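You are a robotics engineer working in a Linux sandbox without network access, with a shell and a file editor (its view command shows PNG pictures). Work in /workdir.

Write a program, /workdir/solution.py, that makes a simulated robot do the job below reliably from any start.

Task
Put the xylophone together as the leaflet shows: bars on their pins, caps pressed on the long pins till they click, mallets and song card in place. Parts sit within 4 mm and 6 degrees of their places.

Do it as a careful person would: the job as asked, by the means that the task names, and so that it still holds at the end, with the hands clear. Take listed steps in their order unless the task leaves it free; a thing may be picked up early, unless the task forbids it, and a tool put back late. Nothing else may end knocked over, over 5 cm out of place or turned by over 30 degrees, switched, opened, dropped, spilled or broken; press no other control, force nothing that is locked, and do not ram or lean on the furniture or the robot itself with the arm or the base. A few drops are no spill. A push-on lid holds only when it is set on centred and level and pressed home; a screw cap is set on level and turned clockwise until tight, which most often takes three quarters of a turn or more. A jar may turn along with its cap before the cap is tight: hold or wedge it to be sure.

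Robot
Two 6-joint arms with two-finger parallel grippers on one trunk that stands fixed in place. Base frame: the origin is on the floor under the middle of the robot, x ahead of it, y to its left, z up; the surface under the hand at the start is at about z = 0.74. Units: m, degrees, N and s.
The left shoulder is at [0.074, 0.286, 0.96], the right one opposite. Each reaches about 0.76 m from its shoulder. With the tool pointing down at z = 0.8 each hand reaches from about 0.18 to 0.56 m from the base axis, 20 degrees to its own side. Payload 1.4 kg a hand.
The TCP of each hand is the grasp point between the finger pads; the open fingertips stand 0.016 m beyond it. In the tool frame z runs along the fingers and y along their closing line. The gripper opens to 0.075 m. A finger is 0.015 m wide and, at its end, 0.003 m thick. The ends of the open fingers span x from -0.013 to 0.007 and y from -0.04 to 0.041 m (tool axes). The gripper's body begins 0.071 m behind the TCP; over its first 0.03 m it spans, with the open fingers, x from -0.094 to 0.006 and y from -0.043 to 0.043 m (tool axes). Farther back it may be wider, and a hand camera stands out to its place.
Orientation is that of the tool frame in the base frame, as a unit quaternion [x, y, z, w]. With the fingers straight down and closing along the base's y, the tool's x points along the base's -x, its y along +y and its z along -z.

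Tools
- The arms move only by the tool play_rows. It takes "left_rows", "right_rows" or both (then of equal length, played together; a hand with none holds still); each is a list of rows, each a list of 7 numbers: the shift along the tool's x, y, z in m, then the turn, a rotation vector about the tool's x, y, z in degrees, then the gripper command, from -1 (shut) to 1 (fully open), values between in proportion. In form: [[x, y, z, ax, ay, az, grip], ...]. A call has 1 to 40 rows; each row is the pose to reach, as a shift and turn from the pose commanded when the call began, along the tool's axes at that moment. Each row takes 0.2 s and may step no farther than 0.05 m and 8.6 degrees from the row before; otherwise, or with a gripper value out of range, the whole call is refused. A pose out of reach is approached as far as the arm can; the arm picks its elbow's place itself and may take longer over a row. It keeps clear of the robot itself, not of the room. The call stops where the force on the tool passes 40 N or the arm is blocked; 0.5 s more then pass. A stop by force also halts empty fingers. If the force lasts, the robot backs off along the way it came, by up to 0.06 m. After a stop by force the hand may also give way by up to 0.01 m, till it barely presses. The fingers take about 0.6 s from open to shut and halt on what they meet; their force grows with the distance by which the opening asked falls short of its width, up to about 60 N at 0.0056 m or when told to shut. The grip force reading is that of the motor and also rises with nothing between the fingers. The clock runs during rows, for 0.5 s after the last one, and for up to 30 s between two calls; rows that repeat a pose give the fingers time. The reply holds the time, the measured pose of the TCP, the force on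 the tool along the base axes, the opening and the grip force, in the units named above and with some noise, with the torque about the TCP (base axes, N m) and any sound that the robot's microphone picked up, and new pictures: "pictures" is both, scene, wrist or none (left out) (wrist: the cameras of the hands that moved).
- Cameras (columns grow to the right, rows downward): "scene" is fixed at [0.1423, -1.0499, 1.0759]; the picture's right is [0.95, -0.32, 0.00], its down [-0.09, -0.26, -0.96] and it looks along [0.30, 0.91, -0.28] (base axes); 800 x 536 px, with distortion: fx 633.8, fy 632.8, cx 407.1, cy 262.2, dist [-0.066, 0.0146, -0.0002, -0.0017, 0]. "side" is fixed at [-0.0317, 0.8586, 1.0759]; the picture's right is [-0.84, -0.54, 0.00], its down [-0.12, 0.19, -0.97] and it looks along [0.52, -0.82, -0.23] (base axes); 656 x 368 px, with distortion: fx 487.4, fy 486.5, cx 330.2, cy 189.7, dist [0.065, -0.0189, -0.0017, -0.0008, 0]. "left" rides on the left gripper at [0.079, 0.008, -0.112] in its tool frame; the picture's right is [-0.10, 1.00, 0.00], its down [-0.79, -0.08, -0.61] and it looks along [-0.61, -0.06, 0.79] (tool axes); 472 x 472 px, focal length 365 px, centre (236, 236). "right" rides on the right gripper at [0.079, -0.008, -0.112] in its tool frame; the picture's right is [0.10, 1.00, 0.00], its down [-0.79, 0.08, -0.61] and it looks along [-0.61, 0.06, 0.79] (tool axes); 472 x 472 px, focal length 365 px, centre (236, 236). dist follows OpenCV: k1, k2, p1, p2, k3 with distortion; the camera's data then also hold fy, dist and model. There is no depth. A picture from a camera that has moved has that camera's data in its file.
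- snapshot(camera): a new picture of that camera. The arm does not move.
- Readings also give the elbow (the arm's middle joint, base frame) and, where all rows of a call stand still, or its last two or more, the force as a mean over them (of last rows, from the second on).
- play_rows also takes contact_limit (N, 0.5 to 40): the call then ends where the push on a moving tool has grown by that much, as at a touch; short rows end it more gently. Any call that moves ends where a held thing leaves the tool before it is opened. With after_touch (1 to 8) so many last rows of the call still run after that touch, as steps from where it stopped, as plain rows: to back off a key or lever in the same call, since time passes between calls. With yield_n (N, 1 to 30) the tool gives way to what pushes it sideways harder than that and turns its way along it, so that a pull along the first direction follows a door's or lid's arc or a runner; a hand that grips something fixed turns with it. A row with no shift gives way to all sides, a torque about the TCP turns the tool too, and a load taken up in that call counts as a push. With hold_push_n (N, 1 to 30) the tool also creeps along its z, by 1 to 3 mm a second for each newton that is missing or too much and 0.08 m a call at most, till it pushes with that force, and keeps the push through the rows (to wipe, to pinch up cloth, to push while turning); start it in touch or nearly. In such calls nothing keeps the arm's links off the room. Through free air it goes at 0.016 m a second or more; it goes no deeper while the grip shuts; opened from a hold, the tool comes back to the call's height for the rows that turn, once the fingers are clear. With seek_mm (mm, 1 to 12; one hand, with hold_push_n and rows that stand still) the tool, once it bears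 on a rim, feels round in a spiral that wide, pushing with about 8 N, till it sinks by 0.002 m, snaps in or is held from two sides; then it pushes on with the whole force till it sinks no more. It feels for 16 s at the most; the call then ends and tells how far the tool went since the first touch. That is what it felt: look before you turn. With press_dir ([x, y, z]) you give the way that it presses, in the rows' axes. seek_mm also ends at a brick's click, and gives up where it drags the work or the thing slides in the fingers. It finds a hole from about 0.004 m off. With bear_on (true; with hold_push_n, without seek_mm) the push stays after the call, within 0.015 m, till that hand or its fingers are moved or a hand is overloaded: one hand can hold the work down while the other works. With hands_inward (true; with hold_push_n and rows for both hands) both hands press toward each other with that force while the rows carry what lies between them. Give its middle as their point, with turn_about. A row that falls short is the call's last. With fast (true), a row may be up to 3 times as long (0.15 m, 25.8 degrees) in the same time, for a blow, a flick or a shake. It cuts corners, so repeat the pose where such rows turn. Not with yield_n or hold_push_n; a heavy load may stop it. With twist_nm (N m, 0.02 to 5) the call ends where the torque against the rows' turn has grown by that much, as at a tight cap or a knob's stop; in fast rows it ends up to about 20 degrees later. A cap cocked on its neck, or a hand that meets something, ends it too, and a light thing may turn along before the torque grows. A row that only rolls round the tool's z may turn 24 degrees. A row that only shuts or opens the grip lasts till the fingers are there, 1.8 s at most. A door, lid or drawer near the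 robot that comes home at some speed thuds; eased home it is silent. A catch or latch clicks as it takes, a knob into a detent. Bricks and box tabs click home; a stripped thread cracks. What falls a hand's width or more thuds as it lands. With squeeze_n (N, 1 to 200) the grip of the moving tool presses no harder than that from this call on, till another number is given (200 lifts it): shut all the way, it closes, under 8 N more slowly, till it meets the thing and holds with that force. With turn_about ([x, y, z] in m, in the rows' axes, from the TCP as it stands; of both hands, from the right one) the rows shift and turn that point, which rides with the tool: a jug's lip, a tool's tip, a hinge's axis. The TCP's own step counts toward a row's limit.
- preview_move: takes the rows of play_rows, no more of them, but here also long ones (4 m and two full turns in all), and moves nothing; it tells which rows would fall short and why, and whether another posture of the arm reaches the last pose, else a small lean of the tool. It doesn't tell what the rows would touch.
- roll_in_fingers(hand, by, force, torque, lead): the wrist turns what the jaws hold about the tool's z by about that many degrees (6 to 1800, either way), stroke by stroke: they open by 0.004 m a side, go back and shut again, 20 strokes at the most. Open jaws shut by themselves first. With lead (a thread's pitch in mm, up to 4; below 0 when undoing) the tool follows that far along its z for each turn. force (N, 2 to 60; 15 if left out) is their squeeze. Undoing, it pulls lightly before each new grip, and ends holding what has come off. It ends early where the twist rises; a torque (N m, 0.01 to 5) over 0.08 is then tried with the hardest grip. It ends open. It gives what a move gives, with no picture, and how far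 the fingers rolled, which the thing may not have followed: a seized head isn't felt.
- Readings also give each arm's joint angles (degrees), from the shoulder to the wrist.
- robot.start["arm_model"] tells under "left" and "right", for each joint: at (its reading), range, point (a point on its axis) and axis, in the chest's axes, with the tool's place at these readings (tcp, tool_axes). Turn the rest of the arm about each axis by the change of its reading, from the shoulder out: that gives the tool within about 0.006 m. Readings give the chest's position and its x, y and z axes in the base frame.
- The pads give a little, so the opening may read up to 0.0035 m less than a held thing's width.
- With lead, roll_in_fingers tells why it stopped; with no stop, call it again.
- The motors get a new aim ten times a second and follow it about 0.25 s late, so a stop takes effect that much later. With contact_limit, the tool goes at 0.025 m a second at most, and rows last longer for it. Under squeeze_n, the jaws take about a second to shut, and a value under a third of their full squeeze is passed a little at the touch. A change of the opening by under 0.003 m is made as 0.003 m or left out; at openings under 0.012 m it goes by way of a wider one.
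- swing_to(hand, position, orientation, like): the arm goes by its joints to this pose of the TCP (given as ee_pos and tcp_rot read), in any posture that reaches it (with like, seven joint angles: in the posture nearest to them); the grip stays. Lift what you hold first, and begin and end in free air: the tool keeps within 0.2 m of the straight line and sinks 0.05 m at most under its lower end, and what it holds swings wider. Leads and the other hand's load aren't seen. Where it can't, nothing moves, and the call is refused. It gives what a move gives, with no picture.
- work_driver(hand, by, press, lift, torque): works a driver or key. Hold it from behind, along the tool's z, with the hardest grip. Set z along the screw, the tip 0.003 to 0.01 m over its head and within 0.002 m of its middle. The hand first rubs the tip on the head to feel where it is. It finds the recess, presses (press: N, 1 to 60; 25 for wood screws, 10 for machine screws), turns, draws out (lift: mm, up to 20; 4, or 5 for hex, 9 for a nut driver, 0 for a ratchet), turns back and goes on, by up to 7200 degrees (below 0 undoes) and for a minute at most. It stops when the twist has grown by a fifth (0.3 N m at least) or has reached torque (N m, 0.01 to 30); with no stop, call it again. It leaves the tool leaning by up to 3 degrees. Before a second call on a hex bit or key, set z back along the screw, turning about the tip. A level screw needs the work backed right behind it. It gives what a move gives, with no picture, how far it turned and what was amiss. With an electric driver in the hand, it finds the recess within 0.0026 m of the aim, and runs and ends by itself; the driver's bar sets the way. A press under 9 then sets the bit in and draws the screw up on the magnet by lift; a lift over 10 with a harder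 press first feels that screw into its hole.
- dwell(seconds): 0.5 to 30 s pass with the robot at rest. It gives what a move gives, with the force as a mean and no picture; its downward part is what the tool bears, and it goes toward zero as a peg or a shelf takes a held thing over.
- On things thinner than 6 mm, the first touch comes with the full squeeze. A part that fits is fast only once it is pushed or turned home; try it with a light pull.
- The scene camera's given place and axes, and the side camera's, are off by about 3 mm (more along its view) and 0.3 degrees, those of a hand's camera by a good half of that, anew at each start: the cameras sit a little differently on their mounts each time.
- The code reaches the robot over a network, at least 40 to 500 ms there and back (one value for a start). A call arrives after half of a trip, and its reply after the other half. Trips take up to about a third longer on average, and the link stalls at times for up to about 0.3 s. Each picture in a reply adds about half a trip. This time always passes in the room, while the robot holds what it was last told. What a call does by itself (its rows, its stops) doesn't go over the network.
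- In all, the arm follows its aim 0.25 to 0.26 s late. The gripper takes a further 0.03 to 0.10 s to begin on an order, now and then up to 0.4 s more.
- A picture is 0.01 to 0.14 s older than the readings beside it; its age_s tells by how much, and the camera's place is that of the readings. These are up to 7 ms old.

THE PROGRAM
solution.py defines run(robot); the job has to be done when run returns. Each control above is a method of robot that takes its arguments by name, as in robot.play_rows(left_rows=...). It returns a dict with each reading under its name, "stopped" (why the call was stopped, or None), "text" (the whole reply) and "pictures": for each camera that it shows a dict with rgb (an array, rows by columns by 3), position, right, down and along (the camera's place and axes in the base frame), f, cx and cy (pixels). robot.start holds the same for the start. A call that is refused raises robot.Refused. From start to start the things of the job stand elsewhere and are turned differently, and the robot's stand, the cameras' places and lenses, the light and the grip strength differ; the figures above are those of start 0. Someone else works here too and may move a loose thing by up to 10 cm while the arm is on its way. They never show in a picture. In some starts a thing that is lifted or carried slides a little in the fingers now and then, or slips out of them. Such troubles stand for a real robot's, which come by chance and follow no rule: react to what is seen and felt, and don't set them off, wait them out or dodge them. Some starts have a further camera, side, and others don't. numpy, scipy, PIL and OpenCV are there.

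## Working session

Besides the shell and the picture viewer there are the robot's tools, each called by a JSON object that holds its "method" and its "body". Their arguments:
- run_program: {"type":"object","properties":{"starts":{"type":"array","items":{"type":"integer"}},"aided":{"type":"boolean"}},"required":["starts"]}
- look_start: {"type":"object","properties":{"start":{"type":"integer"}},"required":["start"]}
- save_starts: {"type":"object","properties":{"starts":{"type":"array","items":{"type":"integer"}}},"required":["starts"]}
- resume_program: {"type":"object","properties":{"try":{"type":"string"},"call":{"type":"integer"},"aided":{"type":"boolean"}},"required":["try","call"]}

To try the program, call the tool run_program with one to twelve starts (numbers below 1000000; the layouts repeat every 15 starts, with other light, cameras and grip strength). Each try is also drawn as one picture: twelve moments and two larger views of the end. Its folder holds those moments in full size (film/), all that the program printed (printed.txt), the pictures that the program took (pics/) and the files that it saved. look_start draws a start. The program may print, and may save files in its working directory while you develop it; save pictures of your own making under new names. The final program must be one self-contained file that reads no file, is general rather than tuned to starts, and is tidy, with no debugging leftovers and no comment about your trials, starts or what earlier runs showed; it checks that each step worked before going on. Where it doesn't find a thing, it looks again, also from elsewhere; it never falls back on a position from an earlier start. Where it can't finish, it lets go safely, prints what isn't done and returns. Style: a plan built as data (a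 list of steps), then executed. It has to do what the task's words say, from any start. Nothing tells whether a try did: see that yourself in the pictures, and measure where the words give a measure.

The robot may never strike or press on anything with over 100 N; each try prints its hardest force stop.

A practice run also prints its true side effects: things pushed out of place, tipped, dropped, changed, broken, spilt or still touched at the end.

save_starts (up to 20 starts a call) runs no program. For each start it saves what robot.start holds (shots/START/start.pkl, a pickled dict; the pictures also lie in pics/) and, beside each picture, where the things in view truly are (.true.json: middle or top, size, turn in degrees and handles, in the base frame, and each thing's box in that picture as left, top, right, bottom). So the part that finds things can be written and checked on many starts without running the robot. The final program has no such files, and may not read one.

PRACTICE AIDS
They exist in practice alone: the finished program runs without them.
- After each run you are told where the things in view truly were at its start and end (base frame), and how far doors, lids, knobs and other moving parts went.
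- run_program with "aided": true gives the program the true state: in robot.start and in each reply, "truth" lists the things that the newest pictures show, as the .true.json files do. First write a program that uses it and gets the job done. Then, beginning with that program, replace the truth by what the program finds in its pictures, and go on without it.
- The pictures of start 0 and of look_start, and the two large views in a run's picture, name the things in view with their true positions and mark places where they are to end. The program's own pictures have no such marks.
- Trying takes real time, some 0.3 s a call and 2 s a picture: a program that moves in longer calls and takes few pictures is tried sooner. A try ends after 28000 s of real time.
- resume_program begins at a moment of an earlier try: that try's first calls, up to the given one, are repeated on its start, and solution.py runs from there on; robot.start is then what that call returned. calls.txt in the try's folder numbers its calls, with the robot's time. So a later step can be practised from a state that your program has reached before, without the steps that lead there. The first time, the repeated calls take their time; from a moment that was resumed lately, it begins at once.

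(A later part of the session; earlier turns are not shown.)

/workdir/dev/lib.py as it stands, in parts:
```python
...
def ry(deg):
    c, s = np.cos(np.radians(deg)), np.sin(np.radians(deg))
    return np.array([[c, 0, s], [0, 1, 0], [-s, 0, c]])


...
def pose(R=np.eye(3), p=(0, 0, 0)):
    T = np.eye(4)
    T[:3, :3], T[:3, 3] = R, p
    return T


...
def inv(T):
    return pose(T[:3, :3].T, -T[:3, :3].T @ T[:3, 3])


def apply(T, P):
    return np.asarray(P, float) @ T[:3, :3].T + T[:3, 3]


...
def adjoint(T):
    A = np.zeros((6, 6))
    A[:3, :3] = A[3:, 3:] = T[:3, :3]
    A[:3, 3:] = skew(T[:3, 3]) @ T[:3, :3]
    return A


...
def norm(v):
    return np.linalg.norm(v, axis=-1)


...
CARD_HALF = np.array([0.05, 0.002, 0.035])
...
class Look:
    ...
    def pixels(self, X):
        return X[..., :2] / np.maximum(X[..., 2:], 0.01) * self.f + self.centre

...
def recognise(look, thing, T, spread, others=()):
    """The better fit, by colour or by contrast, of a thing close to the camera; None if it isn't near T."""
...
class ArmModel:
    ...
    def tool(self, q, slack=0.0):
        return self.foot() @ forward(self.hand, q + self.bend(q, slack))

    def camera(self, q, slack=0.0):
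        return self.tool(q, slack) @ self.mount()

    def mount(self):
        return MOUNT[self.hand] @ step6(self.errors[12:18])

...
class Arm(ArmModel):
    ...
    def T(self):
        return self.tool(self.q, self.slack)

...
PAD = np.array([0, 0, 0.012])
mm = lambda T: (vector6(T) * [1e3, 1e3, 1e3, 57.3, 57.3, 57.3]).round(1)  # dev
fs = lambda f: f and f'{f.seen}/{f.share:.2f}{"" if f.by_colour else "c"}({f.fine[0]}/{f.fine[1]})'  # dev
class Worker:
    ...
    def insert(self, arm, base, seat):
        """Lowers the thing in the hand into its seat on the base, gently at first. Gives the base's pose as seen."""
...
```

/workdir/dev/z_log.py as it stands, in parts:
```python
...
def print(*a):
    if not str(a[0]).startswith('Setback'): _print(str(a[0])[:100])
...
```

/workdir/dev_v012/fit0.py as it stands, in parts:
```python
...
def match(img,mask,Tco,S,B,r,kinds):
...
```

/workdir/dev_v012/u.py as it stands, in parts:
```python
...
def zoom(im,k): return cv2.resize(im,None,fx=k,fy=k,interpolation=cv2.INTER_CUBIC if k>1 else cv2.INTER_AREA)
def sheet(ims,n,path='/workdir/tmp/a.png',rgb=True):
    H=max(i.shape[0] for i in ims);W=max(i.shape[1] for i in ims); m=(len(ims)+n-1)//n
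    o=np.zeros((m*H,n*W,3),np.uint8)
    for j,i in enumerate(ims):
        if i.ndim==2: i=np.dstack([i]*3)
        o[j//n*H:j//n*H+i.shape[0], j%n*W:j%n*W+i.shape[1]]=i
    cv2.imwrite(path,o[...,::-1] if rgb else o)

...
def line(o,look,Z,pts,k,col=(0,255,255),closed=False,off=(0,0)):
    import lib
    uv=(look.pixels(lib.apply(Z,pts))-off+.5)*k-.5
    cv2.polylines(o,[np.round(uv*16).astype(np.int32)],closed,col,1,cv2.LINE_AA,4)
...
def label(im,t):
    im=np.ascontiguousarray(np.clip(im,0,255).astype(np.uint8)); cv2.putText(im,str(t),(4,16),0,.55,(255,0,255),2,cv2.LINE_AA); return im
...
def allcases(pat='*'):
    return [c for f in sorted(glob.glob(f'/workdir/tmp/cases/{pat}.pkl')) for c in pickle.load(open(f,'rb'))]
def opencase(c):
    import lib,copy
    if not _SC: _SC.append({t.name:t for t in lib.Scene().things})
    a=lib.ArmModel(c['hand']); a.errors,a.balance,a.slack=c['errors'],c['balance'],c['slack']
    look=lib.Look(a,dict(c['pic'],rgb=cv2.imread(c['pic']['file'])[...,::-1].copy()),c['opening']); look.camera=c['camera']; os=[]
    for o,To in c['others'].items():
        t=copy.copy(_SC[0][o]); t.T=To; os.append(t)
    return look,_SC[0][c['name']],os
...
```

```bash
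cd /workdir/dev; grep -n '^def \|^class \|    def ' c_vision.py; sed -n '/^def fit_thing/,/^def fuse/p' c_vision.py; grep -h -B3 -A3 'slipped out\|LET GO' ../runs/01[458]*/notes.txt | grep -v ' base \|poise\| line ' | cut -c1-150 | head -40
```

```text
12:def ramp(x, low, high):
16:def hue_and_saturation(rgb):
21:def likeness(hue, saturation, material):
26:def finger_hulls(opening):
36:class Look:
39:    def __init__(self, arm, picture, opening):
54:    def rgb(self):
57:    def pixels(self, X):
60:    def project(self, points):
63:    def on_plane(self, uv, z):
67:    def paint(self, mask, X):
71:    def covered(self, things):
81:    def clear(self, uv, mask, border=4):
86:    def table_pixels(self):
92:    def table_level(self):
96:    def sample(self, uv):
102:def find_edges(look, uv, normal, reach, material, mask):
132:def contrast(look, uv, normal):
138:def find_contrast(look, uv, normal, reach):
148:def hidden(points, eye, boxes):
157:class Fit:
163:    def __init__(self, look, thing, in_camera, information, seen, expected, surprise):
169:def project_outline(look, outline, Z):
180:def visible(look, thing, outline, Z, others, mask):
193:def match_outline(look, thing, outline, Z, reach, others, mask):
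203:def best_pose(look, points, normal, Z, covariance):
215:def fit_thing(look, thing, T, spread, reaches=(10, 5, 3), others=(), by_colour=True):
256:def recognise(look, thing, T, spread, others=()):
271:def from_above(look, height):
282:class TopView:
285:    def __init__(self, looks, height):
294:    def average(self, like):
299:    def of(self, *materials):
304:def footprint(thing, grow=0.0, T=None):
313:def search_shape(layers, angles, allowed=None, count=1):
338:def cap_evidence(looks, height=0.012):
366:class ArmModel:
369:    def __init__(self, hand):
373:    def foot(self):
376:    def bend(self, q, slack):
380:    def tool(self, q, slack=0.0):
383:    def camera(self, q, slack=0.0):
386:    def mount(self):
389:    def camera_slopes(self, q, slack):
396:    def angles(self, T, slack=0.0):
404:def fit_weight(fit):
410:def calibrate(arms, fits):
438:def balance_colours(arm, looks):
444:def first_bar_fits(look, bars):
def fit_thing(look, thing, T, spread, reaches=(10, 5, 3), others=(), by_colour=True):
    """Moves the pose T until the thing's edges lie on the picture's. The others may hide parts of it.

    spread is the covariance of T, or its six standard deviations, in the thing's own axes.
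    """
    prior = np.linalg.inv(spread if np.ndim(spread) == 2 else np.diag(np.square(spread)))
    mask = look.covered(others)
    Z = start = inv(look.camera) @ T
    swell, information, searched = 0.0, np.zeros((6, 6)), False
    outlines = (thing.outlines if by_colour else thing.edges) + thing.details
    fine = [outline for outline in outlines if not outline.material]
    for reach in reaches:
        if reach <= 4 and fine and not searched:
            points, _, normal = map(np.concatenate, zip(*[visible(look, thing, o, Z, others, mask) for o in fine]))
            Z, searched = best_pose(look, points, normal, Z, np.linalg.inv(prior + 0.1 * information)), True
        expected = np.concatenate([np.zeros((0, 8))] + [match_outline(look, thing, o, Z, reach, others, mask)
                                                        for o in outlines if o.material or reach <= 4])
        matches = expected[np.isfinite(expected[:, 3])]
        if len(matches) < 8:
            continue
        points, target, normal, coloured = matches[:, :3], matches[:, 3:5], matches[:, 5:7], matches[:, 7]
        for scale in np.geomspace(max(reach / 2, 1.0), max(reach / 8, 0.7), 5):
            X = apply(Z, points)
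            miss = ((look.pixels(X) - target) * normal).sum(1) + swell * coloured
            slope = np.c_[normal, -(normal * X[:, :2]).sum(1) / X[:, 2]] * look.f / X[:, 2:] @ Z[:3, :3]
            J = np.c_[slope, np.cross(points, slope), coloured]
            weight = 1 / (1 + (miss / scale) ** 2) ** 2
            H = J.T @ (J * weight[:, None]) + np.diag([0] * 6 + [8.0])
            gradient = J.T @ (weight * miss) + np.r_[prior @ vector6(inv(start) @ Z), 8.0 * swell]
            move = -np.linalg.solve(H + np.pad(prior, (0, 1)), gradient)
            Z, swell = Z @ step6(move[:6]), swell + move[6]
        information = H[:6, :6] - np.outer(H[:6, 6], H[6, :6]) / H[6, 6]
    if len(matches) < 8:
        return None
    moved = vector6(inv(start) @ Z)
    fit = Fit(look, thing, Z, information, int((np.abs(miss) < 1.3).sum()), len(expected), moved @ prior @ moved)
    fit.debug = (points, target, normal, coloured, miss, swell)  # dev
    fit.by_colour, fit.fine = by_colour, (int((np.abs(miss[coloured == 0]) < 1.3).sum()), int((expected[:, 7] == 0).sum()))  # dev
    return fit


def recognise(look, thing, T, spread, others=()):
    """The better fit, by colour or by contrast, of a thing close to the camera; None if it isn't near T."""
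    fits = [fit_thing(look, thing, T, spread, (14, 7, 3, 2), others, False)]
    if thing.kind != "cap":
        fits.append(fit_thing(look, thing, T, spread, (14, 7, 4, 3), others))
    return max((fit for fit in fits if fit and fit.share > 0.5), default=None,
               key=lambda fit: fit.share - min(0.015 * fit.surprise, 0.15))


# ----------------------------------------------------------------------------- the table from above

CELL, GRID_ORIGIN, GRID_SHAPE = 0.003, np.array([0.15, -0.75]), (550, 250)
CELLS = GRID_ORIGIN + CELL * np.stack(np.meshgrid(np.arange(GRID_SHAPE[1]), np.arange(GRID_SHAPE[0])), -1)


def from_above(look, height):
    """A picture laid onto a level plane: the cells that it covers, their colours, and how well it sees each."""
    first = np.maximum(((look.camera[1::-1, 3] - GRID_ORIGIN[::-1] - 0.6) / CELL).astype(int), 0)
    region = np.s_[first[0]:first[0] + int(1.2 / CELL), first[1]:]
    C = inv(look.camera)
    X = CELLS[region].astype(np.float32) @ C[:3, :2].T.astype(np.float32) + np.float32(apply(C, UP * (TABLE + height)))
    uv, distance = look.pixels(X), norm(X)
    seen = look.clear(uv, look.gripper, 2) & (X[..., 2] > 0.03) & (distance < 0.65)
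    return region, look.sample(uv), seen * (look.camera[2, 3] - TABLE - height) / distance ** 4


class TopView:
    """What several pictures show on a level plane."""

    def __init__(self, looks, height):
        rows, numbers = [], np.arange(np.prod(GRID_SHAPE)).reshape(GRID_SHAPE)
        for look in looks:
            region, rgb, weight = from_above(look, height)
            seen = weight > 0
            rows.append([numbers[region][seen], weight[seen], rgb.min(-1)[seen] / look.table_level()]
                        + [part[seen] for part in hue_and_saturation(rgb)])
        self.cells, self.weight, self.white, self.hue, self.saturation = map(np.concatenate, zip(*rows))

    def average(self, like):
        """From -1 for no to 1 for yes, for each cell; 0 where no picture saw it."""
        total, weight = (np.bincount(self.cells, w, np.prod(GRID_SHAPE)) for w in (self.weight * (2 * like - 1), self.weight))
        return np.float32(total / (weight + 0.2)).reshape(GRID_SHAPE)

    def of(self, *materials):
        return self.average(np.max([ramp(self.white, 1.2, 1.4) if m == "white" else likeness(self.hue, self.saturation, m)
                                    for m in materials], 0))


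def footprint(thing, grow=0.0, T=None):
    """The cells under a thing."""
    mask = np.zeros(GRID_SHAPE, np.uint8)
    for box in thing.boxes:
        corners = apply(thing.T if T is None else T, Box(box.T[:3, 3], box.half + grow, yaw_of(box.T)).corners)
        cv2.fillConvexPoly(mask, cv2.convexHull(np.round((corners[:, :2] - GRID_ORIGIN) / CELL).astype(np.int32)), 1)
    return mask > 0


def search_shape(layers, angles, allowed=None, count=1):
    """Best level poses for a pattern. Each layer is an evidence map, a box in the pattern, a rim and a weight."""
    radius = int(max(norm(box.corners[:, :2]).max() + rim for _, box, rim, _ in layers) / CELL) + 1
    grid = CELL * np.stack(np.meshgrid(np.arange(-radius, radius + 1), np.arange(-radius, radius + 1), [0]), -1)[:, :, 0]
    best, best_angle = np.full(GRID_SHAPE, -9.0), np.zeros(GRID_SHAPE)
    for angle in angles:
        score = 0
        for layer, box, rim, weight in layers:
            local = (grid @ rz(angle) - box.T[:3, 3]) @ box.T[:3, :3]
            outside = (np.abs(local[..., :2]) - box.half[:2]).max(-1)
            inner, band = ramp(outside, CELL / 2, -CELL / 2), 1.0 * ((outside > CELL / 2) & (outside < rim))
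            kernel = inner / inner.sum() - band / max(band.sum(), 1)
            score = score + weight / 2 * cv2.filter2D(layer, -1, kernel, borderType=cv2.BORDER_CONSTANT)
        best_angle[score > best] = angle
        best = np.maximum(best, score)
    if allowed is not None:
        best[~allowed] = -9
    found = []
    for _ in range(count):
        cell = np.unravel_index(best.argmax(), GRID_SHAPE)
        found.append((best[cell], flat(*CELLS[cell], best_angle[cell])))
        best[norm(CELLS - CELLS[cell]) < 0.02] = -9
    return found


def cap_evidence(looks, height=0.012):
    """For each cell, how much brighter a white disc there is than most of what lies around it."""
    total, weights = np.zeros(GRID_SHAPE), np.full(GRID_SHAPE, 0.2)
    around = np.round(ring(0.014, 0, 8)[:, :2] / CELL).astype(int)
    for look in looks:
        region, rgb, weight = from_above(look, height)
        rgb = cv2.blur(rgb, (3, 3))
        white = rgb.min(-1)
        rim = np.sort([np.roll(white, tuple(d), (0, 1)) for d in around], 0)[-3]
        weight = weight * cv2.erode((weight > 0).astype(np.uint8), np.ones((5, 5), np.uint8))
        brighter = white / np.maximum(rim, 0.8 * look.table_level()) - 1
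        total[region] += weight * np.clip(brighter, 0, 0.4) * (hue_and_saturation(rgb)[1] < 0.15)
        weights[region] += weight
    return total / weights


# ----------------------------------------------------------------------------- calibration

# What an arm's readings leave out: joint offsets, its foot's pose, its camera's pose, sag per N m, and backlash.
ERROR_MEAN = np.r_[np.zeros(8), -0.003, np.radians([0, -0.85, 0]), np.zeros(6),
                   np.radians([0, 0.08, 0, 0.3, 0, 0]), np.radians([-0.09, -0.07, -0.02, -0.06, -0.19, -0.13])]
ERROR_SPREAD = np.r_[np.radians([0.5, 1, 1.5, 3, 2, 3]), 0.011, 0.004, 0.005, np.radians([0.3, 0.4, 0.1]),
                     [0.002] * 3, np.radians([0.2] * 3), np.radians([0.01, 0.08, 0.2, 0.6, 0.6, 0.5]),
                     np.radians([0.05] * 6)]
VIEW_NOISE = np.diag(np.r_[[0.0004] * 3, np.radians([0.1] * 3)] ** 2)
LEVEL_MOVES = np.eye(6)[:, [0, 1, 5]]


class ArmModel:
    """Tells where an arm's tool and camera truly are for given readings. slack is each joint's last way, -1 to 1."""

    def __init__(self, hand):
        self.hand, self.errors = hand, ERROR_MEAN.copy()
        self.slack, self.balance = np.zeros(6), np.ones(3, np.float32)

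    def foot(self):
        return pose(p=PAN_AXIS[self.hand]) @ step6(self.errors[6:12]) @ pose(p=-PAN_AXIS[self.hand])

    def bend(self, q, slack):
        e = self.errors
        return np.degrees(e[:6] + e[18:24] * gravity_torque(self.hand, q) + e[24:] * slack)

    def tool(self, q, slack=0.0):
        return self.foot() @ forward(self.hand, q + self.bend(q, slack))

    def camera(self, q, slack=0.0):
        return self.tool(q, slack) @ self.mount()

    def mount(self):
        return MOUNT[self.hand] @ step6(self.errors[12:18])

    def camera_slopes(self, q, slack):
        """How the camera moves with each of the errors, as twists in the base frame."""
        _, points, axes = chain(self.hand, q + self.bend(q, slack))
        joints = adjoint(self.foot()) @ np.r_[np.cross(points, axes).T, axes.T]
        return np.c_[joints, adjoint(pose(p=PAN_AXIS[self.hand])), adjoint(self.camera(q, slack)),
                     joints * gravity_torque(self.hand, q), joints * slack]

    def angles(self, T, slack=0.0):
        """The readings at which the tool truly has the pose T, as far as the joints allow; NaN if it is too far."""
        bent = q = inverse(self.hand, inv(self.foot()) @ T)
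        for _ in range(2):
            q = bent - self.bend(q, slack)
        return np.clip(q, LIMITS[:, 0] + 1, LIMITS[:, 1] - 1)


def fit_weight(fit):
    """A fit's information once the unsteadiness of the arm is allowed for."""
    A = adjoint(inv(fit.in_camera))
    return np.linalg.solve(np.eye(6) + fit.information @ A @ VIEW_NOISE @ A.T, fit.information)


def calibrate(arms, fits):
    """Adjusts the arms' errors, and the poses of the things lying flat on the table, to agree with all fits."""
    things = list({fit.thing.name: fit.thing for fit in fits}.values())
    n = len(ERROR_SPREAD)
    size = n * len(arms) + 3 * len(things)
    weights = [fit_weight(fit) for fit in fits]
    for scale in (3000.0, 1000.0, 300.0, 100.0, 30.0, 30.0):
        prior = np.r_[np.tile(ERROR_SPREAD ** -2, len(arms)), np.ones(3 * len(things))]
        H = np.diag(prior)
        gradient = prior * np.r_[np.concatenate([a.errors - ERROR_MEAN for a in arms]), np.zeros(3 * len(things))]
        views = {v: (v.arm.camera(v.q, v.slack), v.arm.camera_slopes(v.q, v.slack)) for v in {f.look for f in fits}}
        for fit, weight in zip(fits, weights):
            camera, slopes = views[fit.look]
            miss = vector6(inv(camera @ fit.in_camera) @ fit.thing.T)
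            J = np.zeros((6, size))
            J[:, n * arms.index(fit.look.arm):][:, :n] = -adjoint(inv(fit.thing.T)) @ slopes
            J[:, n * len(arms) + 3 * things.index(fit.thing):][:, :3] = LEVEL_MOVES
            fit.miss = miss @ weight @ miss
            weight = weight / (1 + fit.miss / scale)
            H += J.T @ weight @ J
            gradient += J.T @ weight @ miss
        move = -np.linalg.solve(H, gradient)
        for k, arm in enumerate(arms):
            arm.errors = arm.errors + move[n * k:][:n]
        for k, thing in enumerate(things):
            thing.T = thing.T @ step6(LEVEL_MOVES @ move[n * len(arms) + 3 * k:][:3])


def balance_colours(arm, looks):
    """Finds the gains that make the table grey in this arm's camera."""
    rgb = np.concatenate([look.table_pixels() for look in looks if look.arm is arm])
    arm.balance = np.float32(1 / np.median(rgb / rgb.mean(1, keepdims=True), 0))


def first_bar_fits(look, bars):
    """Fits of the bars that lie wholly in a picture, needing only a rough idea of where the camera is."""
    hue, saturation = hue_and_saturation(cv2.GaussianBlur(look.rgb, (0, 0), 1.0))
    edge = cv2.dilate(np.pad(look.gripper[3:-3, 3:-3], 3, constant_values=1), np.ones((3, 3), np.uint8)) > 0
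    fits = []
    for bar in bars:
        blobs = (likeness(hue, saturation, COLOURS[bar.index]) > 0.5).astype(np.uint8)
        count, labels, stats, _ = cv2.connectedComponentsWithStats(blobs)
        for k in range(1, count):
            if stats[k, cv2.CC_STAT_AREA] < 400 or edge[labels == k].any():
                continue
            points = look.on_plane(np.argwhere(labels == k)[:, ::-1], TABLE + BAR_HEIGHT / 2)
            (x, y), (a, b), angle = cv2.minAreaRect(points[:, :2].astype(np.float32))
            if 0.65 < max(a, b) / bar_length(bar.index) < 1.5 and min(a, b) < 0.06 and 0.1 < x < 0.95:
                T = flat(x, y, angle + 90 * (b > a))
                fit = fit_thing(look, bar, T, [0.04] * 3 + [0.08] * 3, (20, 10, 5, 3))
                if fit and fit.share > 0.75 and abs(fit.T[2, 3] - TABLE) < 0.05:
                    fits.append(fit)
    return fits

237 held orange bar 81/0.93(32/38) [ 0.7 -0.1 -0.9  0.3 -0.   0.4] 81/0.93(32/38) [ 0.7 -0.1 -1.   0.3  0.   0.5]
238 EVENT stopped in row 6 (left hand): the held thing left the tool; the commanded pose is now the measured one None
238 SETBACK put the orange bar on its pins the left arm was stopped: stopped in row 6 (left hand): the held thing left the tool; the commanded pose is
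239 LET GO orange bar [ 0.3123 -0.1988  0.7825] 0.0
252 found orange bar [ 0.3115 -0.2002  0.7401] 150 [147, 79]
252 GRASP orange bar left [ 0.3115 -0.2002  0.7401] tilt 30 cost 4.3 to [0.422  0.2638 0.7757]
256 sight orange bar 95/0.99(18/19) [-0.3 -0.4  0.8  0.  -0.   0.1]
--
843 held mallet 2 30/0.97c(28/28) [-0.1 -0.  -0.  -0.  -0.4 -0.1] 30/0.97c(28/28) [ 0.2 -0.  -0.1 -0.  -0.5 -0.1]
845 EVENT stopped in row 11 (right hand): the held thing left the tool; the commanded pose is now the measured one None
845 SETBACK lay the second mallet in its cradles the right arm was stopped: stopped in row 11 (right hand): the held thing left the tool; the commande
846 LET GO mallet 2 [ 0.5362 -0.0533  0.8519] 0.0
854 found mallet 2 [ 0.5216 -0.097   0.7506] 34 [124, 41]
854 GRASP mallet 2 right [ 0.5216 -0.097   0.7506] tilt 22 cost 0.3 to [0.2969 0.2331 0.7698]
856 sight mallet 2 67/0.91c(50/50) [-0.7 -0.8  0.3 -0.   0.   0.1]
--
206 held orange bar 79/0.99(36/37) [ 0.8 -0.2 -1.   0.2  0.1 -0.8] 77/0.97(36/37) [ 1.  -0.2 -1.3  0.8  0.3 -0.8]
207 EVENT stopped in row 6 (left hand): the held thing left the tool; the commanded pose is now the measured one None
207 SETBACK put the orange bar on its pins the left arm was stopped: stopped in row 6 (left hand): the held thing left the tool; the commanded pose is
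208 LET GO orange bar [ 0.2777 -0.1317  0.7891] 0.0
269 GRASP orange bar right [ 0.2785 -0.133   0.7401] tilt 10 cost 2.9 to [ 0.265 -0.15   0.74 ]
271 sight orange bar 102/0.89c(102/114) [ 1.9  0.4  0.1 -0.   0.   0.2]
--
227 held orange bar 78/0.91(37/38) [-1.3 -0.   0.9  0.1  0.   0.1] 77/0.91(37/38) [-1.4 -0.   1.1  0.2 -0.   0.1]
229 EVENT stopped in row 5 (left hand): the held thing left the tool; the commanded pose is now the measured one None
229 SETBACK put the orange bar on its pins the left arm was stopped: stopped in row 5 (left hand): the held thing left the tool; the commanded pose is
230 LET GO orange bar [ 0.4651 -0.0553  0.8156] 0.0
242 found orange bar [ 0.4272 -0.121   0.74  ] 145 [159, 123]
242 GRASP mallet 1 right [ 0.3133 -0.0945  0.7506] tilt 8 cost 0.8 to [ 0.365  -0.259   0.7507]
244 sight mallet 1 None None
--
959 lowered [  1.3  -4.   -0.1 -13.4  12.6  -0.8]
960 EVENT stopped in row 4 (right hand): the force on the tool passed its limit at 40 N (the readings are from after the stop); the commanded pose is 
960 SETBACK lay the first mallet in its cradles the right arm was stopped: stopped in row 4 (right hand): the force on the tool passed its limit at 40
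961 LET GO mallet 2 [ 0.2903 -0.0293  0.765 ] 0.0
1037 found by sweep mallet 2 [ 0.3509 -0.3052  0.7507] [246, 53]
1037 GRASP mallet 2 right [ 0.3509 -0.3052  0.7507] tilt 8 cost 2.4 to [ 0.2917 -0.0307  0.7698]
1039 sight mallet 2 61/1.00(0/0) [-0.1 -0.5 -0.4 -0.  -0.1  0.1]
```

```bash
cd /workdir; cat > tmp/c1.py <<'E'
import sys; sys.path.insert(0,'/workdir/dev')
from u import *; import lib; from lib import *
import collections
C=[c for c in allcases() if c['name']=='song card' and np.ndim(c['spread'])==2]
print(C[0].keys(), len(C))
by=collections.OrderedDict()
for c in C: by.setdefault(c['run'],collections.OrderedDict()).setdefault(c['call'],c)
P=pose(p=PAD)
for run,cs in by.items():
    out=[]; hold0=None
    for call,c in list(cs.items())[:14]:
        look,thing,os=opencase(c); tool=look.camera@inv(look.arm.mount()); first=inv(tool)@c['T']
        if hold0 is None:
            A=adjoint(inv(first)@P); f=recognise(look,thing,c['T'],A@np.diag(np.array([.003,.0015,.003,.015,.01,.02])**2)@A.T)
            hold0=inv(tool)@f.T if f else first; out.append('%s %s|'%(fs(f),mm(inv(P)@hold0@inv(first)@P)[[0,2,4]])); continue
        A=adjoint(inv(hold0)@P); s=np.array([.0003,.0015,.0005,.015,.1,.02])
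        f=recognise(look,thing,tool@hold0,A@np.diag(s**2)@A.T)
        out.append('%.1f/%.2f'%(mm(inv(P)@inv(tool)@f.T@inv(hold0)@P)[4],f.share) if f else '-')
    print(run[-2:],*out)
E
python3 tmp/c1.py
```

```text
dict_keys(['run', 'call', 'what', 'name', 'T', 'spread', 'spread2', 'others', 'camera', 'q', 'slack', 'hand', 'pic', 'opening', 'errors', 'balance', 'first', 'missed']) 328
45 60/0.95(5/5) [-0.4  1.8 -0.2]| -0.0/0.78 0.0/0.87 0.0/0.81 0.0/0.83 0.0/0.83 - - -1.6/0.51 -1.6/0.60
46 45/0.78(5/5) [-0.7  0.1 -0. ]| -0.8/0.93 -1.3/0.82 -1.1/0.79
47 46/0.81c(46/57) [-1.1 -0.6 -0. ]| -0.1/0.80 -0.4/0.95 -0.2/0.93
50 42/0.82c(42/51) [-4.8 -1.3 -0.1]| 2.2/0.75 5.1/0.69 3.7/0.80 4.6/0.79
52 43/0.84c(43/51) [-4.1 -1.4 -0.1]| 5.8/0.81 5.6/0.72 5.7/0.77 5.7/0.77 5.7/0.81 -12.0/0.60 - -3.2/0.71 -7.6/0.77 -7.0/0.68 -7.0/0.70
53 39/0.89c(39/44) [-3.6 -1.3 -0.1]| 6.4/0.78 11.3/0.86 11.3/0.94
54 53/0.82c(53/65) [-3.3 -0.2  0. ]| 2.5/0.80 3.4/0.77 2.0/0.85 - -2.1/0.55 -5.5/0.67 -5.8/0.60 4.3/0.53 5.3/0.75 -7.3/0.60 3.7/0.66 6.6/0.54 -
56 59/0.94(5/5) [ 1.1  0.3 -0.1]| 0.1/0.87 0.1/0.78 -0.0/0.75
57 50/0.96c(50/52) [-4.1 -1.3 -0.1]| 5.5/0.91 5.5/0.78 5.6/0.98
58 43/0.81c(43/53) [-4.4 -1.6 -0.1]| 13.4/0.70 7.2/0.72 13.4/0.77 4.7/0.68
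59 52/0.85c(52/61) [ 0.9 -0.1 -0. ]| 2.9/0.71 -1.7/0.90 -1.7/0.92 -1.7/0.88 -1.7/0.62
60 55/0.93c(55/59) [-4.1 -1.7 -0. ]| 9.2/0.69 6.2/0.87 10.3/0.86 10.2/0.94
61 50/0.86c(50/58) [-3.5 -0.9 -0.1]| 6.2/0.79 6.8/0.77 5.0/0.77
62 38/0.84c(38/45) [-5.3 -1.7 -0.1]| 1.1/0.52 9.8/0.82 9.8/0.80 13.2/0.86 13.1/0.90
63 61/0.95(4/5) [-0.7  0.3 -0.1]| -0.2/0.97 -0.2/1.00 -0.2/0.98
64 38/0.67c(38/57) [-1.4 -0.3 -0.1]| 1.2/0.77 0.7/0.77 0.1/0.75
65 48/0.83(4/5) [-0.5  0.  -0. ]| -0.8/0.66 -0.6/0.70 -1.7/0.68 -1.1/0.67 -1.4/0.60
66 45/0.79c(45/57) [-4.1 -0.8 -0.1]| 8.2/0.76 9.6/0.73 3.8/0.78
67 49/0.96c(49/51) [-2.3 -0.8 -0. ]| 5.7/0.89 5.8/0.81 5.7/0.81 5.8/0.92 5.7/0.87
69 49/0.80c(49/61) [-7.1 -1.7 -0.1]| 3.8/0.68 4.5/0.79 2.6/0.73 2.7/0.79 3.8/0.74
70 41/0.85c(41/48) [-0.8 -0.7 -0. ]| 1.0/0.80 1.0/0.92 1.1/0.90 1.1/0.90
71 60/0.94c(60/64) [ 0.1  0.7 -0.2]| -0.0/0.95 0.0/0.83 0.1/0.98
72 33/0.65c(33/51) [-2.6 -0.6 -0. ]| 6.1/0.87 6.0/0.81 6.0/0.87 1.0/0.62 - 6.9/0.62 1.1/0.71 - -0.5/0.54
73 48/0.81c(48/59) [-0.6 -0.2 -0. ]| -1.1/0.88 -1.1/0.88
74 44/0.85c(44/52) [-5.3 -1.9 -0.1]| 1.9/0.56 13.6/0.62 13.0/0.73 2.3/0.63
75 51/0.86c(51/59) [-0.7 -0.6  0. ]| 4.1/0.68 3.8/0.74 4.0/0.84 4.0/0.85 3.9/0.80
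76 46/0.79c(46/58) [-0.8 -0.2 -0. ]| 0.1/0.74 -1.2/0.86 -1.3/0.79
77 46/0.84c(46/55) [-1.4 -0.4 -0. ]| -0.3/0.85 -0.5/0.93 -0.5/0.91
78 61/0.92(4/5) [ 0.4  0.2 -0. ]| -0.2/0.95 -0.2/1.00 -0.2/1.00 -0.3/1.00 -0.3/0.98 -9.9/0.97 -9.8/0.99 -9.8/1.00 -9.8/0.99 -9.8/0.97 -9.8/1.00
79 53/0.91c(53/58) [-1.  -0.8 -0.1]| 2.0/0.86 2.3/0.91 2.1/0.93 1.4/0.86
80 44/0.94(4/5) [-4.1 -1.5 -0.1]| 4.0/0.76 4.7/0.63 10.8/0.56 4.9/0.67 -
81 47/0.87c(47/54) [-7.8 -2.2 -0.1]| 3.4/0.79 3.1/0.80 2.4/0.85 3.4/0.82 3.0/0.76
82 44/0.98c(44/45) [-3.2 -1.5 -0.1]| 3.1/0.85 5.2/0.89 2.8/0.87 5.1/0.89 2.3/0.74
83 41/0.85c(41/48) [-2.2 -1.  -0. ]| 5.1/0.70 5.8/0.82 5.2/0.67 4.4/0.73 3.8/0.63
85 42/0.81(4/5) [-0.   0.2 -0. ]| 0.7/0.66 0.5/0.91 0.6/0.89
86 56/0.88(5/5) [ 0.5  1.  -0.1]| -0.0/0.89 0.0/0.92 0.0/1.00
88 50/0.81c(50/62) [ 0.3 -0.2  0. ]| -1.5/0.85 -1.6/0.80 -1.7/0.92 -1.8/0.92 1.5/0.94
89 49/0.83(5/5) [-0.4  0.1 -0. ]| -1.2/0.81 -1.7/0.76 -1.6/0.86
90 56/0.89c(56/63) [ 0.2  0.6 -0.1]| -0.1/0.84 0.0/0.75 -0.1/0.86 -0.1/0.78
91 47/0.82c(47/57) [-3.6 -0.8 -0. ]| 5.3/0.78 7.7/0.82 10.5/0.81 10.4/0.82
92 51/0.84(5/5) [-0.8 -0.  -0. ]| 12.2/0.83 8.6/0.72 7.4/0.62 9.0/0.75 12.0/0.74 3.4/0.78 14.3/0.91 5.5/0.70 8.4/0.75 8.9/0.74 9.0/0.88 8.3/0.89 8.9/0.94
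```

```bash
cd /workdir; cat > tmp/c2.py <<'E'
import sys; sys.path.insert(0,'/workdir/dev')
from u import *; import lib; from lib import *
import collections
C=[c for c in allcases() if c['name']=='song card' and np.ndim(c['spread'])==2]
by=collections.OrderedDict()
for c in C: by.setdefault(c['run'][-2:],collections.OrderedDict()).setdefault(c['call'],c)
ims=[]
for r in sys.argv[1:]:
    r,k=r.split(':'); c=list(by[r].values())[int(k)]
    look,thing,os=opencase(c); o=zoom(np.clip(look.rgb,0,255).astype(np.uint8),2)
    h=CARD_HALF
    line(o,look,inv(look.camera)@c['T'],np.array([(-h[0],-h[1],2*h[2]),(h[0],-h[1],2*h[2]),(h[0],h[1],2*h[2]),(-h[0],h[1],2*h[2])]),2,(0,255,255),True)
    x=int(2*look.pixels(apply(inv(look.camera)@c['T'],np.array([[0,0,.07]])))[0,0])
    ims.append(label(o[:700,x-80:x+80],r+':'+k))
sheet(ims,10)
E
python3 tmp/c2.py 57:0 57:1 62:0 62:2 69:0 69:1 63:0 63:1 92:0 92:1
```

```text
(no output)
```

View /workdir/tmp/a.png

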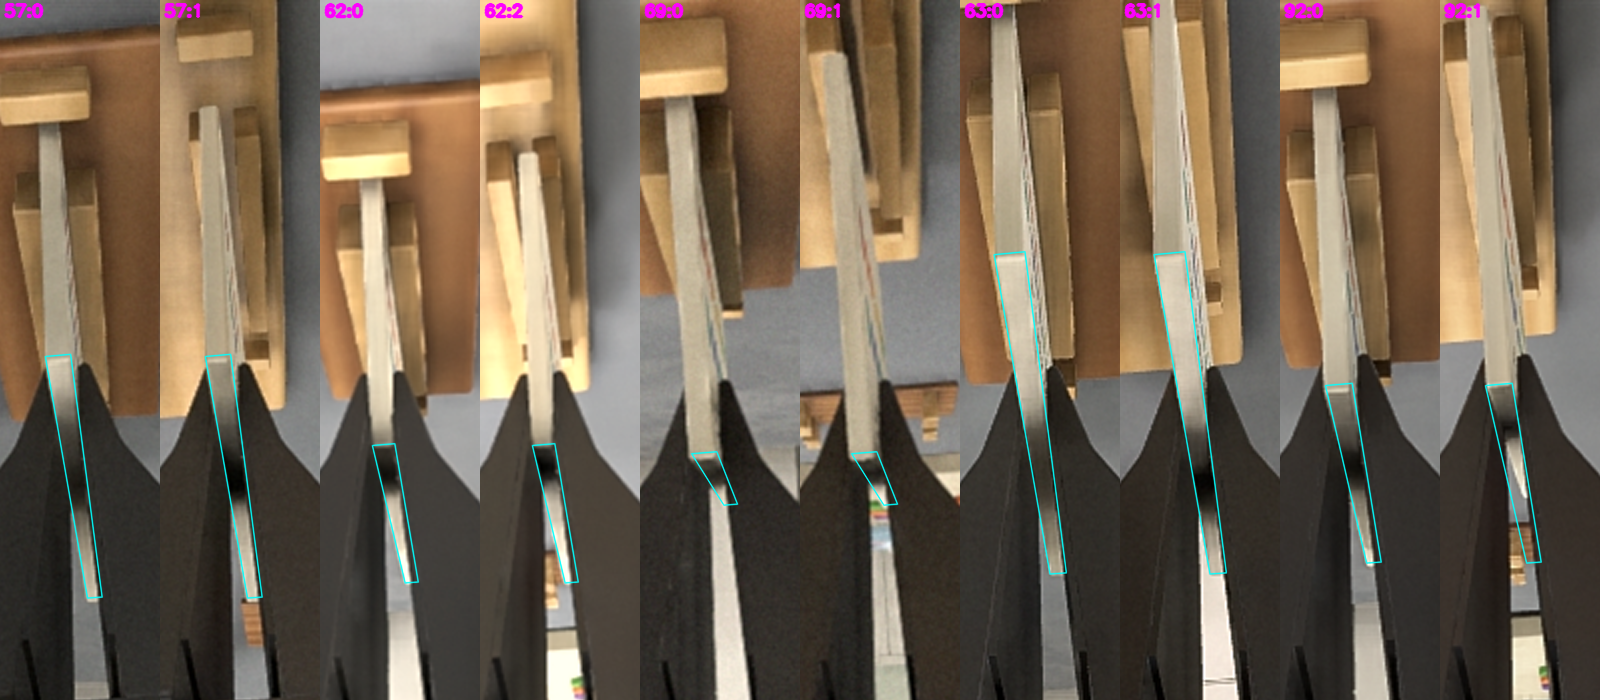

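```bash
cd /workdir; cat > tmp/c1.py <<'E'
import sys; sys.path.insert(0,'/workdir/dev')
from u import *; import lib; from lib import *
import collections
C=[c for c in allcases() if c['name']=='song card' and np.ndim(c['spread'])==2]
by=collections.OrderedDict()
for c in C: by.setdefault(c['run'],collections.OrderedDict()).setdefault(c['call'],c)
P=pose(p=PAD)
for run,cs in by.items():
    out=[]
    if int(run[-2:])<57: continue
    for call,c in list(cs.items())[1:(40 if run[-2:]=='92' else 6)]:
        look,thing,os=opencase(c); tool=look.camera@inv(look.arm.mount()); first=inv(tool)@c['T']
        A=adjoint(inv(first)@P); fits=[]
        for a in (0,-7,7,-14,14):
            T=tool@P@pose(ry(a))@inv(P)@first
            f=recognise(look,thing,T,A@np.diag(np.array([.001,.0015,.001,.015,.04,.02])**2)@A.T)
            if f: fits.append((f.share-.004*abs(a),f))
        f=max(fits,key=lambda x:x[0])[1] if fits else None
        out.append('%.0f/%.2f'%(mm(inv(P)@inv(tool)@f.T@inv(first)@P)[4],f.share) if f else '-')
    print(run[-2:],*out)
E
python3 tmp/c1.py
```

```text
57 -1/0.88 -4/0.77 -1/0.92
58 14/0.78 0/0.78 -0/0.79 -4/0.89
59 0/0.82 -3/0.93 0/0.93 -3/0.95 5/0.80
60 -0/0.81 -0/0.90 -0/0.95 -0/0.92
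61 7/0.86 4/0.90 4/0.95
62 9/0.66 -1/0.88 -3/0.88 1/0.94 1/0.88
63 -0/0.97 -0/1.00 -0/1.00
64 5/0.88 7/0.78 13/0.75
65 -1/0.64 -5/0.77 7/0.81 -1/0.72 -1/0.65
66 -1/0.87 -5/0.74 2/0.77
67 4/0.89 0/0.87 0/0.83 0/0.98 0/0.83
69 -0/0.82 6/0.86 6/0.86 6/0.83 6/0.83
70 -3/0.77 5/0.91 -0/0.90 -0/0.92
71 -0/0.90 -0/0.92 -0/0.94
72 0/0.79 0/0.79 0/0.74 0/0.85 1/0.75
73 -1/0.90 -4/0.95
74 -1/0.64 -1/0.64 12/0.82 -1/0.70
75 1/0.67 -2/0.84 5/0.87 1/0.85 5/0.85
76 -1/0.82 -2/0.82 6/0.80
77 -2/0.83 -2/0.91 5/0.91
78 0/0.97 0/0.98 -0/0.96 0/1.00 0/1.00
79 6/0.93 1/0.93 1/0.89 0/0.93
80 -0/0.84 8/0.70 -0/0.59 15/0.78 8/0.65
81 -1/0.95 -1/0.98 -1/0.97 -1/0.95 -1/0.97
82 -2/0.93 -2/0.87 -2/0.89 -2/0.87 -3/0.76
83 7/0.85 11/0.96 7/0.89 15/0.93 8/0.83
85 -2/0.85 0/0.89 0/0.92
86 -1/0.84 -1/0.88 -0/0.92
88 -4/0.89 5/0.87 4/0.95 -0/0.92 1/0.90
89 -1/0.83 -1/0.81 -1/0.93
90 -0/0.83 13/0.80 -0/0.78 -0/0.76
91 1/0.84 1/0.89 5/0.87 5/0.87
92 14/0.79 7/0.77 -0/0.75 14/0.78 15/0.82 1/0.77 5/0.89 13/0.86 13/0.89 7/0.95 7/0.97 7/0.94 7/0.95 7/0.98 7/0.89 3/0.86 3/0.86 9/0.88 14/0.88 9/0.91 14/0.85 9/0.91 7/0.89 14/0.95 13/0.95 13/0.91 13/0.89 14/0.91 -11/0.83 -11/0.83 14/0.85 5/0.97 5/0.97 5/0.98 13/0.89 5/0.95 5/0.98 8/0.97 8/0.97
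```

```bash
cd /workdir; for r in runs/01[458]*; do case $r in *87|*92) continue;; esac; grep -B1 ' SLID' $r/notes.txt | grep held | sed "s/^/${r##*start} /" | tr -s ' ' | cut -c1-150; done
```

```text
58 460 held cap 5 47/0.57c(47/83) [ 0.5 -0.5 1.7 0. 0.4 -0. ] 58/0.72c(58/81) [-0.5 -0.6 3.5 -0.3 3. 0. ]
58 470 held cap 5 44/0.54c(44/82) [ 0.9 -0.4 1.5 -0.1 0.5 0. ] 64/0.78c(64/82) [ 0.2 -0.5 3. -0.4 4.7 0.1]
58 505 held cap 6 50/0.61c(50/82) [ 0.1 -0.4 0. 0.2 1.3 -0.1] 62/0.76c(62/82) [ 0.1 -0.4 0.1 0.1 3.4 -0. ]
59 370 held teal bar 42/0.51(8/38) [ 1.7 -0.1 0.9 -0. 1.4 -0.5] 81/0.98(36/38) [ 3.6 -0.4 5.6 0.4 8.9 -0.2]
59 372 held teal bar 42/0.53(8/38) [ 1.6 -0.2 0.8 0. 1.2 -0.3] 81/0.98(36/38) [ 3.6 -0.4 5.5 0.4 9. -0.3]
59 375 held teal bar 43/0.52(9/38) [ 2.1 -0.2 1.8 0.1 3.2 -0.4] 81/0.98(36/38) [ 3.6 -0.4 5.5 0.5 9. -0.3]
62 525 held cap 2 49/0.60c(49/82) [ 0.4 -0.1 0.8 -0. 1.4 -0. ] 64/0.78c(64/82) [-0.3 -0.2 2. -0.1 4.6 0. ]
62 617 held cap 4 49/0.60c(49/82) [-0. -0.3 1.2 -0.2 0.8 0.1] 62/0.76c(62/82) [-0.9 -0.3 2.7 0. 3.3 -0. ]
62 717 held cap 1 47/0.58c(47/81) [-0.2 -0.5 1. 0.1 0.9 -0.1] 59/0.73c(59/81) [-1.8 -0.1 3.4 -0.3 1.1 0.1]
62 720 held cap 1 45/0.56c(45/81) [ 0. -0.3 0.9 -0. 0.9 0. ] 59/0.73c(59/81) [-2. -0. 3.8 -0.3 1.8 0.2]
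65 393 held cap 4 46/0.55c(46/83) [ 1. -0.5 0.6 0. 1.2 -0. ] 60/0.74c(60/81) [ 0.7 -0.5 1.4 -0.4 4.3 0. ]
65 449 held cap 8 None None 58/0.71c(58/82) [-0.6 -0.5 2.4 -0.2 4.2 0. ]
65 457 held cap 8 None None 56/0.69c(56/81) [-0.8 -0.5 2.7 -0.5 6. 0.1]
67 733 held mallet 2 19/0.59c(18/29) [ 0. 0.3 0.3 -0.1 -0.8 -0.4] 24/0.75c(23/30) [-0.1 0.3 0.6 -0.1 -1. -0.3]
69 592 held cap 4 51/0.61c(51/83) [ 0.2 -0.2 1. -0. 1.4 0. ] 62/0.77c(62/81) [-0.5 -0.3 2.3 -0. 3.2 -0. ]
70 453 held cap 5 45/0.55c(45/82) [ 0.7 -0. 0.7 0. 0.8 -0. ] 62/0.77c(62/81) [-0. -0.1 1.7 -0.5 4. 0.1]
74 535 held cap 2 43/0.52c(43/82) [-0.5 -0.1 0.9 -0.1 0.6 0. ] 57/0.70c(57/81) [-1.7 -0.2 2.7 -0.8 4.8 0.1]
74 566 held cap 5 49/0.60c(49/82) [-0.3 0. 0.9 -0. 0.5 0. ] 64/0.79c(64/81) [-1.5 -0.1 2.6 -0.1 4.7 0. ]
74 570 held cap 5 48/0.59c(48/82) [-0.3 -0.1 0.9 -0. 0.4 0. ] 59/0.73c(59/81) [-1.1 -0.1 2.2 0. 5.5 0. ]
74 586 held cap 5 47/0.57c(47/82) [-0.7 -0.1 1.3 -0. -0.1 0. ] 59/0.73c(59/81) [-2.1 -0.3 3.4 0.1 3.9 -0. ]
74 1125 held song card 33/0.59c(33/56) [-1. 0.1 -0.1 -0.2 -0.2 -0.2] 42/0.74c(42/57) [-1.6 0.1 -1.4 -0.2 1.9 -0. ]
80 495 held cap 6 44/0.54c(44/82) [ 0.4 -0.5 1.4 0. 0.9 -0. ] 60/0.73c(60/82) [-0.3 -0.6 2.9 -0.4 4.6 0.1]
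80 528 held cap 6 47/0.57c(47/82) [ 0.4 -0.6 1.5 -0. 0.8 0. ] 64/0.77c(64/83) [-0.6 -0.8 3.3 0.6 2.8 -0.1]
83 830 held mallet 1 16/0.59c(16/23) [-0.1 0. -0.3 -0. 0.3 -0.1] 22/0.76c(16/23) [-1.9 0. 0.1 -0. 0.4 -0.1]
84 561 held cap 8 50/0.60c(50/83) [ 0.1 -0.1 1.4 -0. 1. -0. ] 62/0.76c(62/82) [-0.7 -0.2 2.8 -0.3 4.3 0. ]
84 563 held cap 8 50/0.60c(50/83) [ 0.2 -0.1 1.3 0. 1.4 0. ] 62/0.76c(62/82) [-0.6 -0.1 2.5 -0.2 4.7 0. ]
84 586 held cap 8 50/0.60c(50/83) [ 0. -0.2 1.4 -0.1 1.6 0. ] 61/0.74c(61/82) [-0.5 -0.1 2.4 -0.6 4.4 0.1]
85 798 held mallet 2 11/0.52c(11/19) [-0.1 0.9 -0.2 -0.1 0.2 -0.2] 14/0.70c(14/17) [-1.5 0.5 -2.5 -0.2 3.4 -0.3]
85 805 held mallet 2 13/0.59c(13/20) [ 1.8 0.9 0.2 -0. -0.1 0. ] 15/0.75c(14/18) [-3.1 0.8 0.4 -0.1 -1.3 0.3]
88 786 held mallet 1 16/0.59c(16/27) [ 0.4 0.9 0.5 -0. 0.1 -0. ] 23/0.85c(23/27) [ 1.6 1. 3.5 -0. -4.1 0.1]
90 480 held cap 4 50/0.61c(50/82) [ 0.8 -0.3 0.8 -0.2 1.2 0.1] 61/0.75c(61/81) [ 0.3 -0.3 1.8 -1. 3.9 0.2]
```

```bash
cd /workdir; R=runs/018_start87; awk '$1>=835 && $1<=882' $R/notes.txt | grep -v -e ' base ' | tr -s ' '| cut -c1-150; grep -h 'teal bar' runs/014_start59/notes.txt | tr -s ' ' | cut -c1-150
```

```text
836 poise 5 2.14 1.3 [-0.19 0.23 0. 0.3 0. -0.19] [ 0.15 -1.12 0. 0.33 0. 0. ]
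837 held cap 7 58/0.72c(58/81) [-0.3 0.1 1.1 0. 1.3 0. ] 60/0.74c(60/81) [-1.1 0.2 2.4 0.1 3.6 -0. ]
837 line 2.08 1.41 0.18
842 poise 5 0.72 1.89 [ 0.05 0.16 0. -0.12 0. 0.05] [ 0.12 -1.11 0. 0.5 0. 0. ]
843 lowered [-0.9 0.5 2. 4.9 4.3 -1.8]
844 TRY cap 7 (0, 0) 1.5 [ 0.4 -0.2 1.7 1. 0.8 -0.4]
845 TRY cap 7 (0, 0) 3 [ 0.1 -0.1 1.2 0.6 0.6 -0.3]
846 press 8 [-0. -0.3 0.7 0.3 0.5 -0.3]
847 press 13 [-0.2 -0.5 0.2 0.3 0.5 -0.2]
848 press 18 [-0.2 -0.7 -0.3 0.2 0.4 -0.3]
849 press 23 snap [-1.2 -1.6 -2.1 -0. 0.5 -0.2]
852 saved press a cap on the pink bar's long pin 1503
852 HOME [0.3871 0.1207 0.74 ] -91 [0.3871 0.1207 0.74 ]
852 saved bring the cradles and the slot within reach 1503
852 GRASP mallet 2 right [ 0.3054 -0.1358 0.7506] tilt 8 cost 0.0 to [ 0.2917 -0.0307 0.7698]
854 sight mallet 2 65/0.93(0/0) [-0.1 -2.7 0.1 -0. -0. -0.6]
861 poise 5 0.11 0.43 [-0.01 -0.01 0. 0.02 0. -0.01] [ 0.02 -1.2 0. 0.09 0. 0. ]
863 shut 0.0105 [ 3.9 -2.5 5.4 0.2 1.5 0.3]
864 held mallet 2 32/1.00(0/0) [ 0.8 0.1 -0.1 0. 0.3 0.1] 33/1.00c(13/13) [ 0.6 0.2 -0.4 0. -0.1 0. ]
867 held mallet 2 None None 23/0.68c(5/16) [ 0. -0.4 2.8 0.1 -8.3 0.8]
869 held mallet 2 None None 27/0.82c(9/15) [-0.1 -0.1 3.8 0.1 -8.2 0.7]
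869 SLID mallet 2
869 line 6.79 0.49 -1.52
874 poise 5 2.56 0.1 [-0.17 0.25 0. 0.44 0. -0.17] [ 0.08 -1.06 0. 0.26 0. -0.19]
875 held mallet 2 None None 25/0.74c(7/16) [ 0. 0. 2.6 0.1 -8.6 0.6]
875 SLID mallet 2
875 line 2.8 0.19 0.36
880 poise 5 0.71 0.3 [-0.09 0.37 0. 0.04 0. -0.09] [ 0.11 -0.35 0. 0.3 0. 0. ]
881 held mallet 2 None None 26/0.68c(8/20) [ 0.1 -0.5 4.3 0.2 -7.1 1.2]
881 line 0.61 0.42 0.36
882 lowered [ 2.8 -3.5 3.9 -4.6 10.5 -0.6]
358 GRASP teal bar left [0.6029 0.338 0.74 ] tilt 20 cost 1.8 to [ 0.3869 -0.013 0.7757]
361 sight teal bar 140/0.97(34/38) [-0.7 -0.2 0.8 0. 0. -0. ]
367 held teal bar 78/0.96(35/38) [ 1.4 -0.4 -0.3 0.1 -0.1 -0.1] 78/0.96(35/38) [ 1.5 -0.4 -0.4 0.1 -0.1 -0.1]
370 held teal bar 42/0.51(8/38) [ 1.7 -0.1 0.9 -0. 1.4 -0.5] 81/0.98(36/38) [ 3.6 -0.4 5.6 0.4 8.9 -0.2]
370 SLID teal bar
372 held teal bar 42/0.53(8/38) [ 1.6 -0.2 0.8 0. 1.2 -0.3] 81/0.98(36/38) [ 3.6 -0.4 5.5 0.4 9. -0.3]
372 SLID teal bar
375 held teal bar 43/0.52(9/38) [ 2.1 -0.2 1.8 0.1 3.2 -0.4] 81/0.98(36/38) [ 3.6 -0.4 5.5 0.5 9. -0.3]
375 SLID teal bar
377 TRY teal bar (0, 0) 1.5 [-0.5 1.4 13.7 0.3 0.6 0.2]
378 TRY teal bar (0, 0) 3 [-0.9 2. -0.4 0.6 0.6 0.1]
382 SEATED teal bar 122/0.94(30/38) [-1.7 1.1 0.3 0.1 -0. -0.1]
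382 OFFSET teal bar [-1.3 0.9 -0.1 -0.1 -0.1 -0.1]
382 saved put the teal bar on its pins 686
657 saved press a cap on the teal bar's long pin 1117
```

```bash
cd /workdir; cat > tmp/c3.py <<'E'
import glob,re,numpy as np,collections
tot=collections.Counter()
for f in sorted(glob.glob('runs/01[458]*/notes.txt')):
    run=f.split('start')[1][:2]
    for l in open(f):
        if ' held ' not in l or 'EVENT' in l or 'SETBACK' in l: continue
        m=re.match(r'(\d+) held (.*?) (None None|\d+/([\d.]+)\S* \[(.*?)\]) (None None|\d+/([\d.]+)\S* \[(.*?)\])',l)
        kind=[k for k in('bar','cap','mallet','card') if k in m[2]][0]; tot[kind]+=1
        if not m[7]: tot[kind+' no slid']+=1; tot[kind+' none']+=not m[4]; continue
        s=float(m[7]); v=np.array(m[8].split(),float); fi=float(m[4] or 0); tot[kind+' no firm']+=not m[4]
        big=abs(v[4])>5.5 or np.linalg.norm(v[:3])>4.5
        if big and s>max(fi,.5)+.1 and not (run in('87','92') and int(m[1])>880): print(run,m[1],m[2],fi,s,v[[0,2,4]])
print(tot)
E
python3 tmp/c3.py
```

```text
57 261 orange bar 0.77 0.97 [-8.  -8.6 -1.5]
58 802 mallet 2 0.79 0.93 [-4.5  1.1  1.1]
59 370 teal bar 0.51 0.98 [3.6 5.6 8.9]
59 372 teal bar 0.53 0.98 [3.6 5.5 9. ]
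59 375 teal bar 0.52 0.98 [3.6 5.5 9. ]
59 912 song card 0.66 0.81 [-2.7 -1.2 10.8]
64 807 song card 0.65 0.78 [ 5.   1.3 11.5]
65 457 cap 8 0.0 0.69 [-0.8  2.7  6. ]
65 751 song card 0.56 0.67 [3.9 0.9 8.1]
69 317 cap 4 0.63 0.75 [-0.3  2.8  9.4]
71 978 mallet 1 0.7 0.82 [ 0.8  1.  -6.1]
72 531 cap 5 0.61 0.73 [0.2 1.1 5.6]
72 689 cap 3 0.0 0.69 [-0.2  0.6 12.8]
76 415 cap 5 0.63 0.75 [-2.5  4.2  3.9]
83 970 song card 0.77 0.93 [4.2 1.2 7.2]
86 876 mallet 1 0.76 0.93 [ 0.7  0.1 -6.7]
87 794 cap 7 0.55 0.68 [-0.4  2.3  9. ]
87 867 mallet 2 0.0 0.68 [ 0.   2.8 -8.3]
87 869 mallet 2 0.0 0.82 [-0.1  3.8 -8.2]
87 875 mallet 2 0.0 0.74 [ 0.   2.6 -8.6]
92 833 song card 0.6 0.85 [ 2.4  2.2 13.2]
92 835 song card 0.78 0.9 [ 5.1  1.1 11.9]
92 847 song card 0.56 0.81 [ 3.4  1.5 10.2]
Counter({'cap': 1487, 'bar': 1466, 'mallet': 640, 'card': 258, 'mallet no slid': 44, 'mallet no firm': 24, 'mallet none': 23, 'cap no slid': 11, 'cap no firm': 6, 'cap none': 2, 'card no slid': 2, 'card no firm': 1, 'bar no firm': 0, 'card none': 0})
```

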